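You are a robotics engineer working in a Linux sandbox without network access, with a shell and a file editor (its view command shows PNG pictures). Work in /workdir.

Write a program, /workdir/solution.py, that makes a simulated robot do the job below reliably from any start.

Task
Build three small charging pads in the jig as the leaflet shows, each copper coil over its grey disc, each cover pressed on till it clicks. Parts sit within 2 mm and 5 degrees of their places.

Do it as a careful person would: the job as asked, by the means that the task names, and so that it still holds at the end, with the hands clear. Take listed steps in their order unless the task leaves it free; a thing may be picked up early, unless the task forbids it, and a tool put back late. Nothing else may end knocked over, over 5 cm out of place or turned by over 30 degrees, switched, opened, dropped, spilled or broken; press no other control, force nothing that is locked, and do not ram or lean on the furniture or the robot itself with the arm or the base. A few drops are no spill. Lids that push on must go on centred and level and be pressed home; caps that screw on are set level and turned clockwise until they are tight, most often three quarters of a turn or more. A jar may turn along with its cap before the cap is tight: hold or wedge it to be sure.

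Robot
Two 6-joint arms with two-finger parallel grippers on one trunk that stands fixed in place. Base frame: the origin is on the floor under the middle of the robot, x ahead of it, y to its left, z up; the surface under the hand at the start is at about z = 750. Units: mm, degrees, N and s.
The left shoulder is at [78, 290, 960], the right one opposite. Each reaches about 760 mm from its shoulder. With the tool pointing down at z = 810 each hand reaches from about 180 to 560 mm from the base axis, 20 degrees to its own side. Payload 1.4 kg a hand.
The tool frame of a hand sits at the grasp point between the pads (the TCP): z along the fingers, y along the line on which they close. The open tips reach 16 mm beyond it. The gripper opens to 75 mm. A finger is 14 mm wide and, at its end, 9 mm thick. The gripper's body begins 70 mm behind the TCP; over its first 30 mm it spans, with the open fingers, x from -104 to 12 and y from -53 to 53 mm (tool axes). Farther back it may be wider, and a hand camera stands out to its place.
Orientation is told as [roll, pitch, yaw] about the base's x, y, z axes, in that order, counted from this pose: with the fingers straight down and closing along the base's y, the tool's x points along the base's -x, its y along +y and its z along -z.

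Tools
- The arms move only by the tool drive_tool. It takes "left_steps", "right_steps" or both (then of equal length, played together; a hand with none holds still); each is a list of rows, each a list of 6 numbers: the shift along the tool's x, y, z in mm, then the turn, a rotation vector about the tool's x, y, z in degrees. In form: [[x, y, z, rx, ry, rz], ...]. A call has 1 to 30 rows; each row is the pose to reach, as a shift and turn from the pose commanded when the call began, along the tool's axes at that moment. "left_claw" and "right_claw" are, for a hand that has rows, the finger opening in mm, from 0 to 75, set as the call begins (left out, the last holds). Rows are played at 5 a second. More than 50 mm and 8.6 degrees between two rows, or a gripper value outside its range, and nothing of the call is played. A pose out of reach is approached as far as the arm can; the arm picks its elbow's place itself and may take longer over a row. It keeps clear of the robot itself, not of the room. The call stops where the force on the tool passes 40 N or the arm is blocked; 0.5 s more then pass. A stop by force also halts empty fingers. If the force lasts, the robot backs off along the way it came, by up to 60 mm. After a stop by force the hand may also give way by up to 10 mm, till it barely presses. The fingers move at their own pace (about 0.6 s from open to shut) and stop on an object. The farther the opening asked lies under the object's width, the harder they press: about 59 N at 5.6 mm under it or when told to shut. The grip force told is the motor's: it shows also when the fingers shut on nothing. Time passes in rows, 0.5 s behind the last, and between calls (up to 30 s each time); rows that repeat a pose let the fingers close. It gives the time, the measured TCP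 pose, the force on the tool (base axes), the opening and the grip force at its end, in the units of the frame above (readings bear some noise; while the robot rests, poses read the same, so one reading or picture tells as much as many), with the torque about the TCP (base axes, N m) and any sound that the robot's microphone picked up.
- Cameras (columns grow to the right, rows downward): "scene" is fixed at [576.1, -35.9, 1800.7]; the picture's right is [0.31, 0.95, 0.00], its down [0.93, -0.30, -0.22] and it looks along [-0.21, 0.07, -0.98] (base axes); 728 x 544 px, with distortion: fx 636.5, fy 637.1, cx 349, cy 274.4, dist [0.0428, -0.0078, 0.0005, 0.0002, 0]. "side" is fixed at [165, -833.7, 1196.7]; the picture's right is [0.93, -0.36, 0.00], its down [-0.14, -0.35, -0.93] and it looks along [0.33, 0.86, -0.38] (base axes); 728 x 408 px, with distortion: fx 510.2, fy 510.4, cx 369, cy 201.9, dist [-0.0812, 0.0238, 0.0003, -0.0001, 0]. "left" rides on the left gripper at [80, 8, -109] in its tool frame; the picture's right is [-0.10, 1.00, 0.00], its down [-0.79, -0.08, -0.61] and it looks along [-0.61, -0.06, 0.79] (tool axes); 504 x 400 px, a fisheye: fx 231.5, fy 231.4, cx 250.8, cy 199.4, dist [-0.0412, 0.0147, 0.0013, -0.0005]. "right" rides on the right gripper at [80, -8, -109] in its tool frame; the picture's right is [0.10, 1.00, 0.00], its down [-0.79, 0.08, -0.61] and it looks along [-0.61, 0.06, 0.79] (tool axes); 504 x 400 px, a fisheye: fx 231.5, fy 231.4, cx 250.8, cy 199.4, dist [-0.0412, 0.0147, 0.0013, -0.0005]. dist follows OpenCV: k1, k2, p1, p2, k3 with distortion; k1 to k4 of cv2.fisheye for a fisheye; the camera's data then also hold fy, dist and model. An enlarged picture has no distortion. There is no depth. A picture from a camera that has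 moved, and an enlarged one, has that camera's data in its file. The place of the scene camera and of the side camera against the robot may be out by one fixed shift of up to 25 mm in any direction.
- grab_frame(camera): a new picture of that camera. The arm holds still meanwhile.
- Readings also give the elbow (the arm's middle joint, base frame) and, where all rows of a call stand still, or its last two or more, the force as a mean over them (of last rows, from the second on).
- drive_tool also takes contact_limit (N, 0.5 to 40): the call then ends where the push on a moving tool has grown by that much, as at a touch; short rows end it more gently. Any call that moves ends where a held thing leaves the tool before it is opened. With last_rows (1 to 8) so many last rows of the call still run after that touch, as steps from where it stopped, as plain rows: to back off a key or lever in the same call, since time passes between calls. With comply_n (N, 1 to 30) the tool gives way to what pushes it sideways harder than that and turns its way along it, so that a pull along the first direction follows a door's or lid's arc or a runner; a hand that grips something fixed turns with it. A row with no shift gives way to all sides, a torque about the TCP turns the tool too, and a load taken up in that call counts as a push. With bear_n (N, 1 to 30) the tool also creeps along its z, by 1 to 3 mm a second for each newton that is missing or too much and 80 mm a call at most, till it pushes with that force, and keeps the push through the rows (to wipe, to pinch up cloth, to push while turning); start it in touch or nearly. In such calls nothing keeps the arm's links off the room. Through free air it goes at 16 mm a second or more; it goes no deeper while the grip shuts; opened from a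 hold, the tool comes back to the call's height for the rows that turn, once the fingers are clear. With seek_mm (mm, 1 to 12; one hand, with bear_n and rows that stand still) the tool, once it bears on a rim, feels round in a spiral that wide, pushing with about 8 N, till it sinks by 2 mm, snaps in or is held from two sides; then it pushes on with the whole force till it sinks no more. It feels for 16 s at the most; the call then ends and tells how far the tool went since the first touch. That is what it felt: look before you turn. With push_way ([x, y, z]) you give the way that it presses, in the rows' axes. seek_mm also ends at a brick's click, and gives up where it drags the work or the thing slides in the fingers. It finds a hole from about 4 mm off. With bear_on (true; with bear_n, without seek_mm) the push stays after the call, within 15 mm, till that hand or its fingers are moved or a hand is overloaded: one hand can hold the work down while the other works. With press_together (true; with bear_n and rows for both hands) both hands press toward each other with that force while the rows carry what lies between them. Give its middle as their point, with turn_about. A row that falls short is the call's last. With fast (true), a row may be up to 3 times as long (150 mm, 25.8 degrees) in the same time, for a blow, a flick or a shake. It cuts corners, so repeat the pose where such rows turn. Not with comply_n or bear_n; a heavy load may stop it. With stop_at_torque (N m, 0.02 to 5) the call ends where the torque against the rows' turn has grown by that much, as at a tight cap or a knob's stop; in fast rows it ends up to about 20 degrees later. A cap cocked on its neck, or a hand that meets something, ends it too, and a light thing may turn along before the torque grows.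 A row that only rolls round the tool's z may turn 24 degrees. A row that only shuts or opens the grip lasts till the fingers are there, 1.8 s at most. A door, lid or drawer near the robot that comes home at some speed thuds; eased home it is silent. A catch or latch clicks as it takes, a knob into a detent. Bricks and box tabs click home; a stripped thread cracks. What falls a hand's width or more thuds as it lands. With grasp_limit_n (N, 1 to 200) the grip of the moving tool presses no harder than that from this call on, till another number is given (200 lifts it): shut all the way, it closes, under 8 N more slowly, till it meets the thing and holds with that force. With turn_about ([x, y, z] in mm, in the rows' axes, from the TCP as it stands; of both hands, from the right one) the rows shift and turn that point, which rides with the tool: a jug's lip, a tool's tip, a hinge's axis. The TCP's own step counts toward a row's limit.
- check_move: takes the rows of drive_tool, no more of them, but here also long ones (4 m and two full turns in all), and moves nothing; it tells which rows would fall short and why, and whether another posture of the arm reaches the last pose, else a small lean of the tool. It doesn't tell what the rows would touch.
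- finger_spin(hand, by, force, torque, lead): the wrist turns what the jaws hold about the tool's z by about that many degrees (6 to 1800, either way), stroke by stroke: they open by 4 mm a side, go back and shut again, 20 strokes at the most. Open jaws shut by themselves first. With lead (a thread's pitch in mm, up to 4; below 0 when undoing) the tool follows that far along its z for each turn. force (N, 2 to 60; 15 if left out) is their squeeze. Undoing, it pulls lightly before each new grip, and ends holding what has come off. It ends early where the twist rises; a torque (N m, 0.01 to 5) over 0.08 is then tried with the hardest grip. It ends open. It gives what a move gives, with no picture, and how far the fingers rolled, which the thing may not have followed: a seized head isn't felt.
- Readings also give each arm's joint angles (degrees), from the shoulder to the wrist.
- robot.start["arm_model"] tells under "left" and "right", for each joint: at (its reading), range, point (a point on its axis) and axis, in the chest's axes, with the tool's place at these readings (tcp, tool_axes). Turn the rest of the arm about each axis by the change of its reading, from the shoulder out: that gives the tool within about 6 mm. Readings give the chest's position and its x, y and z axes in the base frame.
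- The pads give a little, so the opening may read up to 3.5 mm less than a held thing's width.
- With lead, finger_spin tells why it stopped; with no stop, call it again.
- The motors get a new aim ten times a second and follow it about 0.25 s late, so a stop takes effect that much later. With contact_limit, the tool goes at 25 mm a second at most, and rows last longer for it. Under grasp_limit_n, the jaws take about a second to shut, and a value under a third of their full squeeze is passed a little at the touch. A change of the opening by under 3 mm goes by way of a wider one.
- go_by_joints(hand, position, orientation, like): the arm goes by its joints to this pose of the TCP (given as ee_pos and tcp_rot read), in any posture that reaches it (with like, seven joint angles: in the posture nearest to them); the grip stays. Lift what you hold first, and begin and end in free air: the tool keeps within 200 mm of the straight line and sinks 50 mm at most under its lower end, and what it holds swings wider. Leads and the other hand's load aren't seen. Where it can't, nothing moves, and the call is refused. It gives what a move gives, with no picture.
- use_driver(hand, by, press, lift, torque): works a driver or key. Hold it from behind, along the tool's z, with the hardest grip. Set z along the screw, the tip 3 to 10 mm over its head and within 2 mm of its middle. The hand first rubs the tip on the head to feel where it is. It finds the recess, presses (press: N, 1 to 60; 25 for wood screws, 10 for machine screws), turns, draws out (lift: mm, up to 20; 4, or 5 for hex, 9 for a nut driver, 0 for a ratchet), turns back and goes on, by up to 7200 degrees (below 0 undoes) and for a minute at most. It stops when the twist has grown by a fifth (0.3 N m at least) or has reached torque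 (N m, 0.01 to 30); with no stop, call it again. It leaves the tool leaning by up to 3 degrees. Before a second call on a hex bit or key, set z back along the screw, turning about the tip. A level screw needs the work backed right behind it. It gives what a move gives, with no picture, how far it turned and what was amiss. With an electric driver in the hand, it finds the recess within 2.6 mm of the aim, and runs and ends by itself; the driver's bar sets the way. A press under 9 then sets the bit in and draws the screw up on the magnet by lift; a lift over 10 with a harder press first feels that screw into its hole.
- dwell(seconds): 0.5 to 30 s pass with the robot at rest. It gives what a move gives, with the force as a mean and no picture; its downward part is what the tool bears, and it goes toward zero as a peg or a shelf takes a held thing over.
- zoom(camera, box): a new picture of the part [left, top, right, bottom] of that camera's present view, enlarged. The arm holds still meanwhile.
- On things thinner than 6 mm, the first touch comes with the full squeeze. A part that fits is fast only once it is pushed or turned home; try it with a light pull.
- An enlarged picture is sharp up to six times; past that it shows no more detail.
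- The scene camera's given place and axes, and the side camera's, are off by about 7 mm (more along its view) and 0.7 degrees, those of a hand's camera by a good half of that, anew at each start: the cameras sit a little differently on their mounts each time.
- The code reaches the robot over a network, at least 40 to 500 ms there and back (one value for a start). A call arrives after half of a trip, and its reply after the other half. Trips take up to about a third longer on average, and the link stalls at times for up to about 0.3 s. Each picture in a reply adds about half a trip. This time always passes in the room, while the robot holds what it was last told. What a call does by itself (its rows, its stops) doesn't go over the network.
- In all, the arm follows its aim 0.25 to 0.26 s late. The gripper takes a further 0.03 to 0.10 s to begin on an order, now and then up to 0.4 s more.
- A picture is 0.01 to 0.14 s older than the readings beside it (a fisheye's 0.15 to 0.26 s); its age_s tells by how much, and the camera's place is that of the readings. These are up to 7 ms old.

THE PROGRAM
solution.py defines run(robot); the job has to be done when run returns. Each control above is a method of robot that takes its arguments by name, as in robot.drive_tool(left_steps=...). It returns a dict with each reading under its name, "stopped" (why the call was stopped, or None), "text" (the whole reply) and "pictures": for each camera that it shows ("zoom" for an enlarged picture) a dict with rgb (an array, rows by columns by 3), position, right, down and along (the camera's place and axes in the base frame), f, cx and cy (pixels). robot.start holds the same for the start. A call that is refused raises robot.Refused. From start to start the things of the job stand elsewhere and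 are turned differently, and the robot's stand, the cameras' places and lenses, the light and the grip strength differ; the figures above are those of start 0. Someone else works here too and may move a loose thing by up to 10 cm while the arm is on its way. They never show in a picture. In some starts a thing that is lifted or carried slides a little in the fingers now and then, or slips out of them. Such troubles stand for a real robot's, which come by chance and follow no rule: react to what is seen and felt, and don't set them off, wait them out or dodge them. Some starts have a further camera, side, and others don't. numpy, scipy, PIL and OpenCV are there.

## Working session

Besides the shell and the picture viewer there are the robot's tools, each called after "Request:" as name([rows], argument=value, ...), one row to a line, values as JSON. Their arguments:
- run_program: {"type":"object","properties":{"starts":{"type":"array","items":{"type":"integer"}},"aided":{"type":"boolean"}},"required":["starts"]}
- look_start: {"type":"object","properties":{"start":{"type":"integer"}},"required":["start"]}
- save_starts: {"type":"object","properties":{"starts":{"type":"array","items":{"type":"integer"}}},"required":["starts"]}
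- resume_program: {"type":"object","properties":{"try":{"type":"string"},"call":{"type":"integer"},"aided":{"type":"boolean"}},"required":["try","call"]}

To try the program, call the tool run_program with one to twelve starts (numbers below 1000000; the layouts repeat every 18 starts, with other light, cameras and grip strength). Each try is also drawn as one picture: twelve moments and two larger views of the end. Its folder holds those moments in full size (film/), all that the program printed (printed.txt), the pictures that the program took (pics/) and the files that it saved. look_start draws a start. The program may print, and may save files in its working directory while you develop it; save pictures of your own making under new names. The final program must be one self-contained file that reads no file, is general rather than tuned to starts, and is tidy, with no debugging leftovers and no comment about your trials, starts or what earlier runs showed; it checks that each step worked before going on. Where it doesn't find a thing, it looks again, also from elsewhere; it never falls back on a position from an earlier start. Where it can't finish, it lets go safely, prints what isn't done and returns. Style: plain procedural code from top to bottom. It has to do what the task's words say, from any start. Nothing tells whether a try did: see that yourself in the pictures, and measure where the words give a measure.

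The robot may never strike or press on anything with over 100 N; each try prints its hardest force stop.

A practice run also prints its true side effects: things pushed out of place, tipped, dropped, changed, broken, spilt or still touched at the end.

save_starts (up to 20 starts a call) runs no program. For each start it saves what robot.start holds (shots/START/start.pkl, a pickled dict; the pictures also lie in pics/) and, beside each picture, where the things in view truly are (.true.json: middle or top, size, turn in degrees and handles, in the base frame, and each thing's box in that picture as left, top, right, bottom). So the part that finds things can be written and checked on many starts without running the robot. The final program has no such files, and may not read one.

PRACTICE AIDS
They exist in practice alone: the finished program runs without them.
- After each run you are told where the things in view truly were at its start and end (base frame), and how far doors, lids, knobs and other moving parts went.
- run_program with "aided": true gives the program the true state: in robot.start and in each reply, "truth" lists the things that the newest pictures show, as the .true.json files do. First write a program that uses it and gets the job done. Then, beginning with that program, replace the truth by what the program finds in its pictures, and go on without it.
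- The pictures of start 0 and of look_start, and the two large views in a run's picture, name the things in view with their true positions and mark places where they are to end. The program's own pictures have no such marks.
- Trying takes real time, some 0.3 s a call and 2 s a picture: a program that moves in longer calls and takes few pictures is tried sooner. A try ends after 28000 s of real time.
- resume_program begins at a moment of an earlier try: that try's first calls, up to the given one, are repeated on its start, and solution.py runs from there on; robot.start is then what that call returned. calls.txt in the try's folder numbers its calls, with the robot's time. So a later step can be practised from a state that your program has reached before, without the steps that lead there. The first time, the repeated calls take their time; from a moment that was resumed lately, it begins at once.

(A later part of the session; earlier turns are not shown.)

```bash
cd /workdir; cat dev/p3_arm.py
```

```text
# ---------------------------------------------------------------- kinematics

LEAST_ELBOW = 27.0
DEAD_BAND = np.array([0.38, 1.35, 0.6, 0.55, 0.75, 0.8])
WOBBLE = 0.42
SHOULDER = np.eye(6)[1]


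def make_arm(start, name):
    spec = start['arm_model'][name]
    chest = pose(start['chest position'], np.array(start['chest axes']).T)
    joints = [k for k, (low, high) in enumerate(spec['range']) if high > low]
    axes = np.array(spec['axis'])[joints] @ chest[:3, :3].T
    limits = np.array(spec['range'])[joints].T + [[5], [-5]]
    limits[0, 2] = LEAST_ELBOW
    return dict(name=name, side=1 if name == 'left' else -1, joints=joints, zero=np.array(spec['at'])[joints],
                points=apply(chest, np.array(spec['point'])[joints]), axes=axes / np.linalg.norm(axes, axis=1)[:, None],
                tool=chest @ pose(spec['tcp'], turn(turn_vector(np.array(spec['tool_axes']).T))), limits=limits,
                rests={(k, sense): [] for k in range(6) for sense in (1, -1)}, sense=np.zeros(6),
                mount=inv(read_pose(start, name)) @ cam_pose(start['pictures'][name]),
                sights=[], holds=None, parked=False, ready=False)


def read_pose(reply, name):
    return pose(reply[name + '_ee_pos'], tool_axes(reply[name + '_tcp_rot']))


def forward(arm, q):
    """The tool's pose as the motors tell it at joint angles q, and its Jacobian."""
    T, points, axes = np.eye(4), np.empty((6, 3)), np.empty((6, 3))
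    for k, (point, axis, angle) in enumerate(zip(arm['points'], arm['axes'], q - arm['zero'])):
        points[k], axes[k] = T[:3, :3] @ point + T[:3, 3], T[:3, :3] @ axis
        R = turn(axis * angle)
        T = T @ pose(point - R @ point, R)
    T = T @ arm['tool']
    return T, np.r_[np.radians(np.cross(axes, T[:3, 3] - points)).T, axes.T]


def solve(arm, T, q, limited=True):
    """Joint angles near q that come closest to the tool pose T, keeping its orientation first."""
    low, high = arm['limits'] if limited else (-360, 360)
    weight = np.array([1, 1, 3, 15, 15, 15.0])
    q = np.clip(q, low, high)
    for _ in range(40):
        A, J = forward(arm, q)
        e, J = gap(A, T) * weight, J * weight[:, None]
        for _ in range(3):
            d = np.linalg.solve(J.T @ J + 1e-3 * np.eye(6), J.T @ e)
            stuck = ((q <= low) & (d < 0)) | ((q >= high) & (d > 0))
            if not stuck.any():
                break
            J[:, stuck] = 0
        before, q = q, np.clip(q + d * min(1, 20 / (np.abs(d).max() + 1e-9)), low, high)
        if np.abs(q - before).max() < 2e-3:
            break
    return q


# ---------------------------------------------------------------- where the hand truly is
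# Each look tells how far the hand lies from its reading. A Gaussian process over joint and base offsets
# carries these sights over to other postures.

def error_basis(arm, q):
    T, J = forward(arm, q)
    B = np.eye(6)
    B[:3, 3:] = np.radians(np.cross(np.eye(3), T[:3, 3] - (400, 0, RESTING))).T
    return np.c_[J, B]


def error_spread(apart, age):
    """Covariance of the twelve offsets between two looks, so many degrees and so many looks apart."""
    steady = np.array([4, 4, 4, 4, 4, 4, 20, 20, 8, 0.3, 0.3, 1.0])
    by_posture = np.array([0.3, 0.4, 0.4, 0.4, 0.4, 0.4, 1.5, 1.5, 1.5, 0.1, 0.1, 0.1])
    passing = np.array([0.2, 0.1, 0.1, 0.15, 0.25, 0.2, 0.6, 0.6, 0.6, 0.1, 0.1, 0.1])
    return (steady ** 2 + by_posture ** 2 * np.exp(-0.5 * (apart[..., None] / 30) ** 2)
            + passing ** 2 * np.exp(-age[..., None] / 3))


def learn_error(arm, T):
    """Takes in that the tool truly is at T now."""
    sights = arm['sights']
    sights.append((arm['q'], error_basis(arm, arm['q']), gap(forward(arm, arm['q'])[0], T)))
    if len(sights) > 60:
        Q = np.array([s[0] for s in sights])
        apart = np.linalg.norm(Q[:, None] - Q, axis=2) + np.tril(np.full((len(Q), len(Q)), 1e3))
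        del sights[apart[:-8].min(1).argmin()]
    Q, F, E = (np.array(column) for column in zip(*sights))
    n = np.arange(len(Q))
    spread = error_spread(np.linalg.norm(Q[:, None] - Q, axis=2), np.abs(n[:, None] - n))
    K = np.einsum('iak,ijk,jbk->iajb', F, spread, F, optimize=True).reshape(E.size, E.size)
    K += np.diag(np.tile([0.005, 0.005, 0.005, 0.002, 0.002, 0.002], len(Q)))
    arm['pulls'] = Q, np.einsum('iak,ia->ik', F, np.linalg.solve(K, E.ravel()).reshape(E.shape))


def arm_error(arm, q):
    if not arm['sights']:
        return np.zeros(6)
    Q, pulls = arm['pulls']
    spread = error_spread(np.linalg.norm(Q - q, axis=1), np.arange(len(Q))[::-1])
    return error_basis(arm, q) @ (spread * pulls).sum(0)


def hand_pose(arm, q=None):
    q = arm['q'] if q is None else q
    return nudged(forward(arm, q)[0], arm_error(arm, q))


def joints_for(arm, T, q):
    """Joint readings near q at which the tool truly is at T."""
    for _ in range(6):
        before, q = q, solve(arm, nudged(T, -arm_error(arm, q)), q)
        if np.abs(q - before).max() < 0.05:
            break
    return q


def outward(arm, T):
    """The direction from the arm's shoulder to the pose T."""
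    way = T[:2, 3] - arm['points'][0, :2]
    return np.degrees(np.arctan2(way[1], way[0]))


def posture(arm, T):
    """Joint readings with the elbow up for the true tool pose T, and how far they fall short of it."""
    q = joints_for(arm, T, np.array([-outward(arm, T), 40, 80, 55, 90, 0]))
    e = gap(hand_pose(arm, q), T)
    return q, np.linalg.norm(e[:3]) + 5 * np.linalg.norm(e[3:])


# ---------------------------------------------------------------- moving

def listen(cell, reply):
    """Counts the clicks that a reply tells of."""
    cell['snaps'] += any('heard' in line and 'snap' in line for line in reply.get('text', '').splitlines())
    [print('SOUND', line[:150]) for line in reply.get('text', '').splitlines() if any(w in line.lower() for w in ('sound', 'click', 'hear', 'thud', 'snap'))]  #D
    return reply


def take_readings(cell, reply):
    for arm in cell['arms']:
        name = arm['name']
        arm['q'] = solve(arm, read_pose(reply, name), np.array(reply[name + '_joint angles'])[arm['joints']], False)
        arm['width'] = reply[name + '_gripper_width']
        arm['force'] = np.array(reply[name + '_contact_force'])  #D
        if arm['holds'] and arm['width'] < arm['slip width']:
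            print('NOTE slipped', arm['holds']['kind'], arm['width'], reply['time'], hand_pose(arm)[:3, 3])  #D
            arm['holds'].update(T=hand_pose(arm) @ arm['grip'], lost=True)
            arm['holds'] = None
    cell['time'] = reply['time']  #D
    return listen(cell, reply)


def jump(cell, arm, q):
    """Goes by the joints, which also makes the commanded pose known."""
    arm['aim'] = forward(arm, q + (lags(arm, q, 1) + lags(arm, q, -1)) / 2)[0]
    like = np.zeros(7)
    like[arm['joints']] = q
    try:
        take_readings(cell, cell['robot'].go_by_joints(hand=arm['name'], position=arm['aim'][:3, 3].tolist(),
                                                       orientation=tool_angles(arm['aim']).tolist(), like=like.tolist()))
    except cell['robot'].Refused:
        print('NOTE jump refused')  #D
        arm['aim'] = forward(arm, arm['q'])[0]
    print('   jump miss', arm['q'] - q)  #D


def play(cell, arm, aims, claw=None, **options):
    """Commands the tool through the poses aims, in as many rows and calls as that takes."""
    path = [arm['aim']]
    for T in aims:
        start, d = path[-1], gap(path[-1], T)
        n = int(max(np.linalg.norm(d[:3]) / 48, np.linalg.norm(d[3:]) / 8.2)) + 1
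        path += [nudged(start, d * k / n) for k in range(1, n + 1)]
    if claw is not None:
        options[arm['name'] + '_claw'] = float(np.clip(claw, 0, 75))
    for first in range(1, len(path), 30):
        rows = [gap(np.eye(4), inv(arm['aim']) @ T).tolist() for T in path[first:first + 30]]
        reply = take_readings(cell, cell['robot'].drive_tool(**{arm['name'] + '_steps': rows}, **options))
        arm['aim'] = path[first + len(rows) - 1]
        pickle.dump(dict(name=arm['name'], aim=solve(arm, arm['aim'], arm['q'], False), q=arm['q'], J=forward(arm, arm['q'])[1], w=np.r_[arm['force'], reply[arm['name'] + '_torque']], opt=options, stopped=reply['stopped'], text=reply['text'], held=bool(arm['holds'])), open('moves.pkl', 'ab'))  #D
        [print('REACH', line[:150]) for line in reply['text'].splitlines() if 'out of reach' in line.lower()]  #D
        if reply['stopped']:
            print('STOPPED', reply['stopped'])  #D
            jump(cell, arm, arm['q'])
            break
    return reply


def lags(arm, q, sense):
    """How far behind its aim each joint comes to rest near q when it runs in the direction sense."""
    out = sense * DEAD_BAND
    for k in range(6):
        if arm['rests'][k, sense]:
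            Q, lag, trust = (np.array(column[::-1]) for column in zip(*arm['rests'][k, sense][-60:]))
            near, age = np.exp(-0.5 * ((Q - q)[:, :3] ** 2).sum(1) / 10 ** 2), np.arange(len(Q))
            weight = trust * (0.02 + near * (0.15 + 0.6 ** age))
            out[k] = (weight @ lag + 0.05 * out[k]) / (weight.sum() + 0.05)
    return out


def follow(cell, arm, path, claw=None, push=False):
    """Leads the joints along a path of readings, aiming ahead of each by its lag.

    The wrist's aim wobbles inside its dead band, which keeps the robot's own pose solver from resting early.
    At the end the aim goes to the middle of the dead band, where nothing creeps, unless the hand is to push.
    """
    start = before = arm['q']
    ahead, behind = lags(arm, path[-1], 1), lags(arm, path[-1], -1)
    middle, band = (ahead + behind) / 2, (ahead - behind) / 2
    sense, aims = np.zeros(6), []
    for q in path:
        moves = np.abs(q - before) > 0.03
        sense, before = np.where(moves, np.sign(q - before), sense), np.where(moves, q, before)
        aims.append(q + middle + band * sense)
    rows = np.array([(start + middle + aims[0]) / 2] + aims + aims[-1:] * 3)
    rows[::-1, 5] += WOBBLE * ((-1.0) ** np.arange(len(rows)) * (sense[5] or 1) - sense[5])
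    if not push:
        rows = np.vstack([rows, path[-1] + middle + np.r_[0.5 * (band * sense)[:5], -WOBBLE * (sense[5] or 1)], path[-1] + middle])
    stopped = play(cell, arm, [forward(arm, q)[0] for q in rows], claw)['stopped']
    arm['parked'], arm['sense'] = False, np.where(sense, sense, arm['sense'])
    for k in np.flatnonzero(sense * (not stopped and not push)):
        stuck = abs(arm['q'][k] - start[k]) < min(0.08, 0.5 * abs(path[-1][k] - start[k]))
        lag = sense[k] * np.clip(sense[k] * (aims[-1][k] - arm['q'][k]) + 0.15 * stuck, 0, 2.5 * DEAD_BAND[k])
        arm['rests'][k, sense[k]].append((arm['q'], lag, 0.3 if len(path) > 6 else 1.0))
    print('   move %.1fs' % cell['time'], 'dq', path[-1] - start, 'miss', arm['q'] - path[-1], gap(forward(arm, path[-1])[0], forward(arm, arm['q'])[0])[:3]) if cell.get('loud') else 0  #D
    pickle.dump(dict(name=arm['name'], start=start, goal=path[-1], q=arm['q'], aim=aims[-1], sense=sense, n=len(path), push=push, last=path[-1] - ([start] + path)[-2]), open('follows.pkl', 'ab'))  #D
    return not stopped


def straight(arm, q, T, step):
    """Joint readings that take the tool from where it is at q to the true pose T in a line."""
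    here = hand_pose(arm, q)
    d, path = gap(here, T), [q]
    n = int(max(np.linalg.norm(d[:3]) / step, np.linalg.norm(d[3:]) * 4 / step)) + 1
    for k in range(1, n + 1):
        path.append(joints_for(arm, nudged(here, d * k / n), path[-1]))
    return path[1:]


def move(cell, arm, T, claw=None, step=6.0, push=False):
    return follow(cell, arm, straight(arm, arm['q'], T, step), claw, push)


def tip_gap(A, B):
    """Shift and turn of the fingertips from tool pose A to B: along the hand's heading, across it and up."""
    tip = pose((0, 0, 15))
    return (gap(A @ tip, B @ tip).reshape(2, 3) @ turn((0, 0, yaw_of(B)))).ravel()


def miss(arm, q, T, hover=0):
    """The way from joint angles q to the true pose T, or to the place hover above T on the shoulder's arc."""
    error = tip_gap(hand_pose(arm, q), T)
    if hover:
        arc = tip_gap(hand_pose(arm, q + SHOULDER), T) - error
        error[:2] -= error[2] * arc[:2] / arc[2]
        error[2] += hover
    return error


def adjust(cell, arm, T, tolerance, hover=0, push=False):
    """A short move toward the true pose T by as few joints as will do, since each one lands a little off."""
    q, tolerance = arm['q'], np.array(tolerance)
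    error = miss(arm, q, T, hover) / tolerance
    J = np.array([error - miss(arm, q + d, T, hover) / tolerance for d in np.eye(6)]).T
    options = []
    for used in itertools.product((0, 1), repeat=6):
        d = np.linalg.solve((J * used).T @ (J * used) + 0.01 * np.eye(6), (J * used).T @ error)
        d = np.clip(q + d, *(arm['limits'] + [[-3], [3]])) - q
        scatter = np.where(d * arm['sense'] > 0, 0.08, 0.14) * used
        options.append((((error - J @ d) ** 2).sum() + ((J * scatter) ** 2).sum() + 100 * (not any(used)), d))
    d = min(options, key=lambda o: o[0])[1]
    n = int(np.linalg.norm(J[:3] @ d * tolerance[:3]) / 3) + 1
    return follow(cell, arm, [q + d * k / n for k in range(1, n + 1)], push=push)


def swing(cell, arm, rise, push=False):
    """Raises or lowers the hand by the shoulder alone, whose arc no lag of any joint can bend."""
    q, n = arm['q'], int(abs(rise) / 2.5) + 1
    d = SHOULDER * rise / (forward(arm, q)[1][2] @ SHOULDER)
    return follow(cell, arm, [q + d * k / n for k in range(1, n + 1)], push=push)


def travel(cell, arm, T, claw=None):
    """Rises clear of the things on the table and swings over to the true pose T."""
    here, goal = hand_pose(arm), posture(arm, T)[0]
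    low = max(here[2, 3], min(T[2, 3], RESTING + 60))
    path = [arm['q']] + straight(arm, arm['q'], raised(here, low - here[2, 3]), 12)
    start = path[-1]
    d = gap(hand_pose(arm, start), T)
    n = int(max(np.linalg.norm(d[:3]) / 35, np.linalg.norm(d[3:]) / 7)) + 2
    for t in np.sin(np.arange(1, n + 1) / n * np.pi / 2):
        q = start + (goal - start) * t
        A = hand_pose(arm, q)
        path.append(joints_for(arm, raised(A, low + (T[2, 3] - low) * t - A[2, 3]), q))
    return follow(cell, arm, path[1:], claw)


def set_claw(cell, arm, width, **options):
    return play(cell, arm, [arm['aim']] * 2, width, **options)


def rest_pose(arm):
    return pose((260, 450 * arm['side'], 960), POINTING_DOWN)


def park(cell, arm):
    if not arm['parked']:
        travel(cell, arm, raised(hand_pose(arm), max(0, RESTING + 90 - hand_pose(arm)[2, 3])))
        travel(cell, arm, rest_pose(arm))
        arm['parked'] = True


# ---------------------------------------------------------------- looking with a hand

WIDE_VIEW, FINGER_VIEW = [110, 10, 390, 290], [172, 110, 332, 270]


def snap(cell, arm, box):
    reply = listen(cell, cell['robot'].zoom(camera=arm['name'], box=box))
    TRUTH(cell, reply)  #D
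    return dict(reply['pictures']['zoom'])


def TRUTH(cell, reply):  #D
    things = reply.get('truth') or []  #D
    things = things.get('things', []) if isinstance(things, dict) else things  #D
    if not cell.get('told'): cell['told'] = True; print('truth form', list(reply), str(reply.get('truth'))[:600])  #D
    try:  #D
        known = cell.setdefault('true', set())  #D
        for t in things:  #D
            key = (t['name'], *t['centre'], t.get('tilt', 0))  #D
            if key not in known and cell.get('n', 0) > 3: print('      true', t['name'], [round(v) for v in t['centre']], 'yaw', t['yaw'], 'tilt', t.get('tilt'))  #D
            known.add(key)  #D
    except Exception as e: print('truth error', e)  #D


def fingers(arm, models, T):
    return [dict(model=models[s], T=T @ pose((0, s * (arm['width'] / 2 + 0.17), 0)), sigma=np.zeros(6)) for s in (1, -1)]


def calibrate_mount(cell, arm):
    """Finds where the hand's camera sits from the outlines of the fingers at two openings."""
    bodies = []
    for width in (35, 75):
        set_claw(cell, arm, width)
        pic = snap(cell, arm, FINGER_VIEW)
        bodies += [dict(b, pics=[pic]) for b in fingers(arm, FINGER_OUTLINES, np.eye(4))]
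    fits = [fit(None, nudged(arm['mount'], np.r_[shift, 0, 0, 0]), (5, 5, 5, 0.3, 0.3, 0.3), bodies, (16, 10, 6, 4, 2, 1))
            for shift in ((0, 0, 0), (3, 3, 0), (-3, -3, 0))]
    mount, bodies = max(fits, key=lambda f: overall_match(f[1]))
    print('mount', arm['name'], gap(arm['mount'], mount), np.array([overall_match(f[1]) for f in fits]))  #D
    [DBG(cell, 'mount', b['pics'], mount, [c for c in bodies if c['pics'][0] is b['pics'][0]]) for b in bodies[::2]]  #D
    if overall_match(bodies) > 0.35:
        arm['mount'] = mount
    return overall_match(bodies) > 0.35


def hand_bulk(arm, T):
    return fingers(arm, FINGER_BULKS, T) + [dict(model=PALM, T=T, sigma=np.zeros(6))]


def see_grip(arm, pics):
    """Finds how the part sits in the fingers now, searching wider where it has slid or turned."""
    part, before = arm['holds'], arm['grip']

    def between_pads(T):
        return np.linalg.norm(gap(before, T)[:3]) < 10 and abs(gap(before, T)[1]) < 3

    body = dict(model=part['model'], T=before, sigma=np.array([2, 1, 2, 3, 4, 3.0]))
    bulk = hand_bulk(arm, np.eye(4))
    fits = refit(pics, arm['mount'], body, bulk, allowed=between_pads)
    if not fits or fits[0]['match'] < 0.9 * arm['grip match']:
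        turns = [(0, a, 0) for a in range(-32, 33, 8)]
        if part['kind'] == 'cover':
            square_up = np.degrees(np.cross(before[:3, 1], (0, np.sign(before[1, 1]), 0)))
            turns += [square_up * (a, 0, b) for a in (0, 0.5, 1) for b in (0, 0.5, 1)]
        starts = [nudged(before, np.r_[0, 0, 0, d]) for d in turns]
        fits = refit(pics, arm['mount'], body, bulk, starts, 8, between_pads, level=arm['mount'][:3, 2])
    part['match'] = fits[0]['match'] if fits else 0
    d = gap(before, fits[0]['T']) if fits else np.full(6, 99.)  #D
    print('  NOTE grip changed', d, '%.2f %.2f' % (part['match'], arm['grip match'])) if np.abs(d[:3]).max() > 2 or np.abs(d[3:]).max() > 3 else 0  #D
    if part['match'] > 0.3:
        arm['grip'], arm['grip match'] = fits[0]['T'], max(part['match'], 0.97 * min(arm['grip match'], 0.6))


def locate(arm, pics, world, degrees):
    """The camera's pose and the bodies of world as they best match the pictures, and whether these agree."""
    def scene_from(C):
        T, held = C @ inv(arm['mount']), arm['holds']
        riding = hand_bulk(arm, T) + ([dict(model=held['model'], T=T @ arm['grip'], sigma=np.zeros(6))] if held else [])
        return world + [dict(b, held=True) for b in riding]

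    expected, fits = hand_pose(arm) @ arm['mount'], []
    for reach in (degrees, 2 * degrees + 3):
        cameras = likely_cameras(pics[0], expected, scene_from(expected), reach) if reach else []
        spread = np.repeat([3 + 1.5 * reach, 0.8 + 0.3 * reach], 3)
        for C in cameras + [expected] * (not fits):
            fits.append(fit(pics[:1], C, spread, scene_from(C), (8, 5, 3, 1.5, 1) if reach else (6, 3, 1.5, 1)))
        C, bodies = max(fits, key=lambda f: overall_match(f[1]))
        wide = overall_match(bodies)
        if wide > 0.5:
            break
    if len(pics) > 1:
        C, bodies = fit(pics, C, spread, scene_from(C), (5, 3, 2, 1.5, 1), bodies)
    arm['wide'] = wide  #D
    return C, bodies, overall_match(bodies) > wide - 0.09


def look(cell, arm, degrees=0, loose=None, close=True, veil=None):
    """Matches the map to the hand's pictures and updates the hand's true pose, the map and the grip.

    degrees is how far the view may be from the expected one; loose is a body and how far it may have moved;
    veil is a body that only hides others. A stretched arm sways after a move, so it is given time to calm down.
    """
    hand = hand_pose(arm)
    things = [b for b in cell['bodies'] if not b.get('lost') and b is not arm['holds']
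              and np.linalg.norm(b['T'][:2, 3] - hand[:2, 3]) < (400 if 'slots' in b else 230)]
    world = [dict(b, sigma=np.array(loose[1]) if loose and b is loose[0] else b['sigma']) for b in things]
    if veil:
        world.append(dict(model=dict(veil['model'], W=0 * veil['model']['W']), T=veil['T'], sigma=np.zeros(6)))
    for pause in (0.5 * (arm['q'][2] < 60), 1):
        time.sleep(pause)
        pics = [snap(cell, arm, box) for box in [WIDE_VIEW] + [FINGER_VIEW] * bool(close or arm['holds'])]
        if arm['holds']:
            see_grip(arm, pics)
        C, bodies, agree = locate(arm, pics, world, degrees)
        if agree:
            break
        print('  NOTE swaying %.2f %.2f elbow %.0f' % (arm['wide'], overall_match(bodies), arm['q'][2]))  #D
    T = C @ inv(arm['mount'])
    good = overall_match(bodies) > 0.3 and (len(arm['sights']) < 3 or np.linalg.norm(gap(hand, T)[:3]) < 25)
    print('  look %d %s %.2f' % (cell.get('n', 0), arm['name'][0], overall_match(bodies)), '%.2f' % arm['wide'], 'off', gap(hand, T), ' '.join('%s:%.2f/%d' % (b.get('kind', 'held')[:2], b['match'], b['seen']) for b in bodies if b['seen'] > 15))  #D
    DBG(cell, '%.2f' % overall_match(bodies), pics, C, bodies)  #D
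    arm['view'] = pics, C if good else hand @ arm['mount']
    if not good:
        return False
    learn_error(arm, T)
    for thing, b in zip(things, bodies):
        thing['seen'], thing['match'] = b['seen'], b['match']
        if b['match'] > 0.3:
            least = (0.3, 0.3, 0.3, 0.3, 0.3, 0.05 if 'slots' in thing else 0.3)
            thing['T'], thing['sigma'] = b['T'], np.where(thing['sigma'] > 0, np.maximum(b['left'], least), 0)
            if 'nest' in thing:
                thing['T'] = nudged(thing['nest'], np.clip(gap(thing['nest'], b['T']), -1.2, 1.2))
    return True


def apart_from_others(cell, part):
    """A test of whether a pose is clear of the other parts that could be taken for this one."""
    others = [b['T'][:2, 3] for b in cell['bodies']
              if b is not part and not b.get('lost') and (b['kind'] == part['kind'] or b.get('stocked'))]
    return lambda T: np.linalg.norm(T[:2, 3] - np.reshape(others, (-1, 2)), axis=1).min(initial=99) > 14


def inspect(cell, arm, part, reach, starts=None):
    """Looks how a part lies that may be tilted and up to reach from where it is taken to be, or from the starts."""
    part['lost'] = True
    look(cell, arm, 2, veil=None if starts else part)
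    pics, C = arm['view']
    body = dict(part, sigma=np.array(STRAY_SIGMA if starts else (2, 2, 2, 4, 4, 2.0)))
    fits = refit(pics, C, body, hand_bulk(arm, C @ inv(arm['mount'])), starts or tilted(part['T'], [10]), reach,
                 apart_from_others(cell, part), 10 if starts else 5)
    print('  inspect', np.array([b['score'] for b in fits]), gap(part['T'], fits[0]['T']) if fits else '')  #D
    DBG(cell, 'inspect', pics, C, fits[:1])  #D
    if fits and fits[0]['score'] > (0.35 if starts else 0.3):
        part.update(T=fits[0]['T'], sigma=np.array([1, 1, 1, 2, 2, 1.0]), lost=False)
    return not part['lost']


def DBG(cell, text, pics, C, bodies):  #D
    n = cell['n'] = cell.get('n', 0) + 1  #D
    keep = [{k: (b[k] if k != 'model' else next((name for name, m in MODELS.items() if m is b[k]), None)) for k in ('model', 'T', 'sigma', 'held', 'match', 'seen') if k in b} for b in bodies]  #D
    views = [dict(pic={k: v for k, v in pic.items() if isinstance(k, str) and k not in ('slopes', 'rgb')}, jpg=cv2.imencode('.png', pic['rgb'])[1], marks=[(outline(pic, C, b, bodies)[1].astype(np.float32), bool(b.get('held'))) for b in bodies]) for pic in pics]  #D
    pickle.dump(dict(views=views, C=C, bodies=keep, text=text), open('look%03d.pkl' % (n - 1), 'wb'))  #D


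def wake(cell, arm):
    """Parks the other arm and, the first time, finds out where this one's hand and camera truly are."""
    for other in cell['arms']:
        if other is not arm:
            park(cell, other)
    jig = cell['jig']['T']
    for x, y, z in ((70, 80, 130), (30, 100, 150), (100, 40, 140)):
        if not arm['ready']:
            travel(cell, arm, pose(apply(jig, (x, y * arm['side'], z)), POINTING_DOWN))
            arm['ready'] = calibrate_mount(cell, arm) and look(cell, arm, 14, close=False)
    return arm['ready']
```

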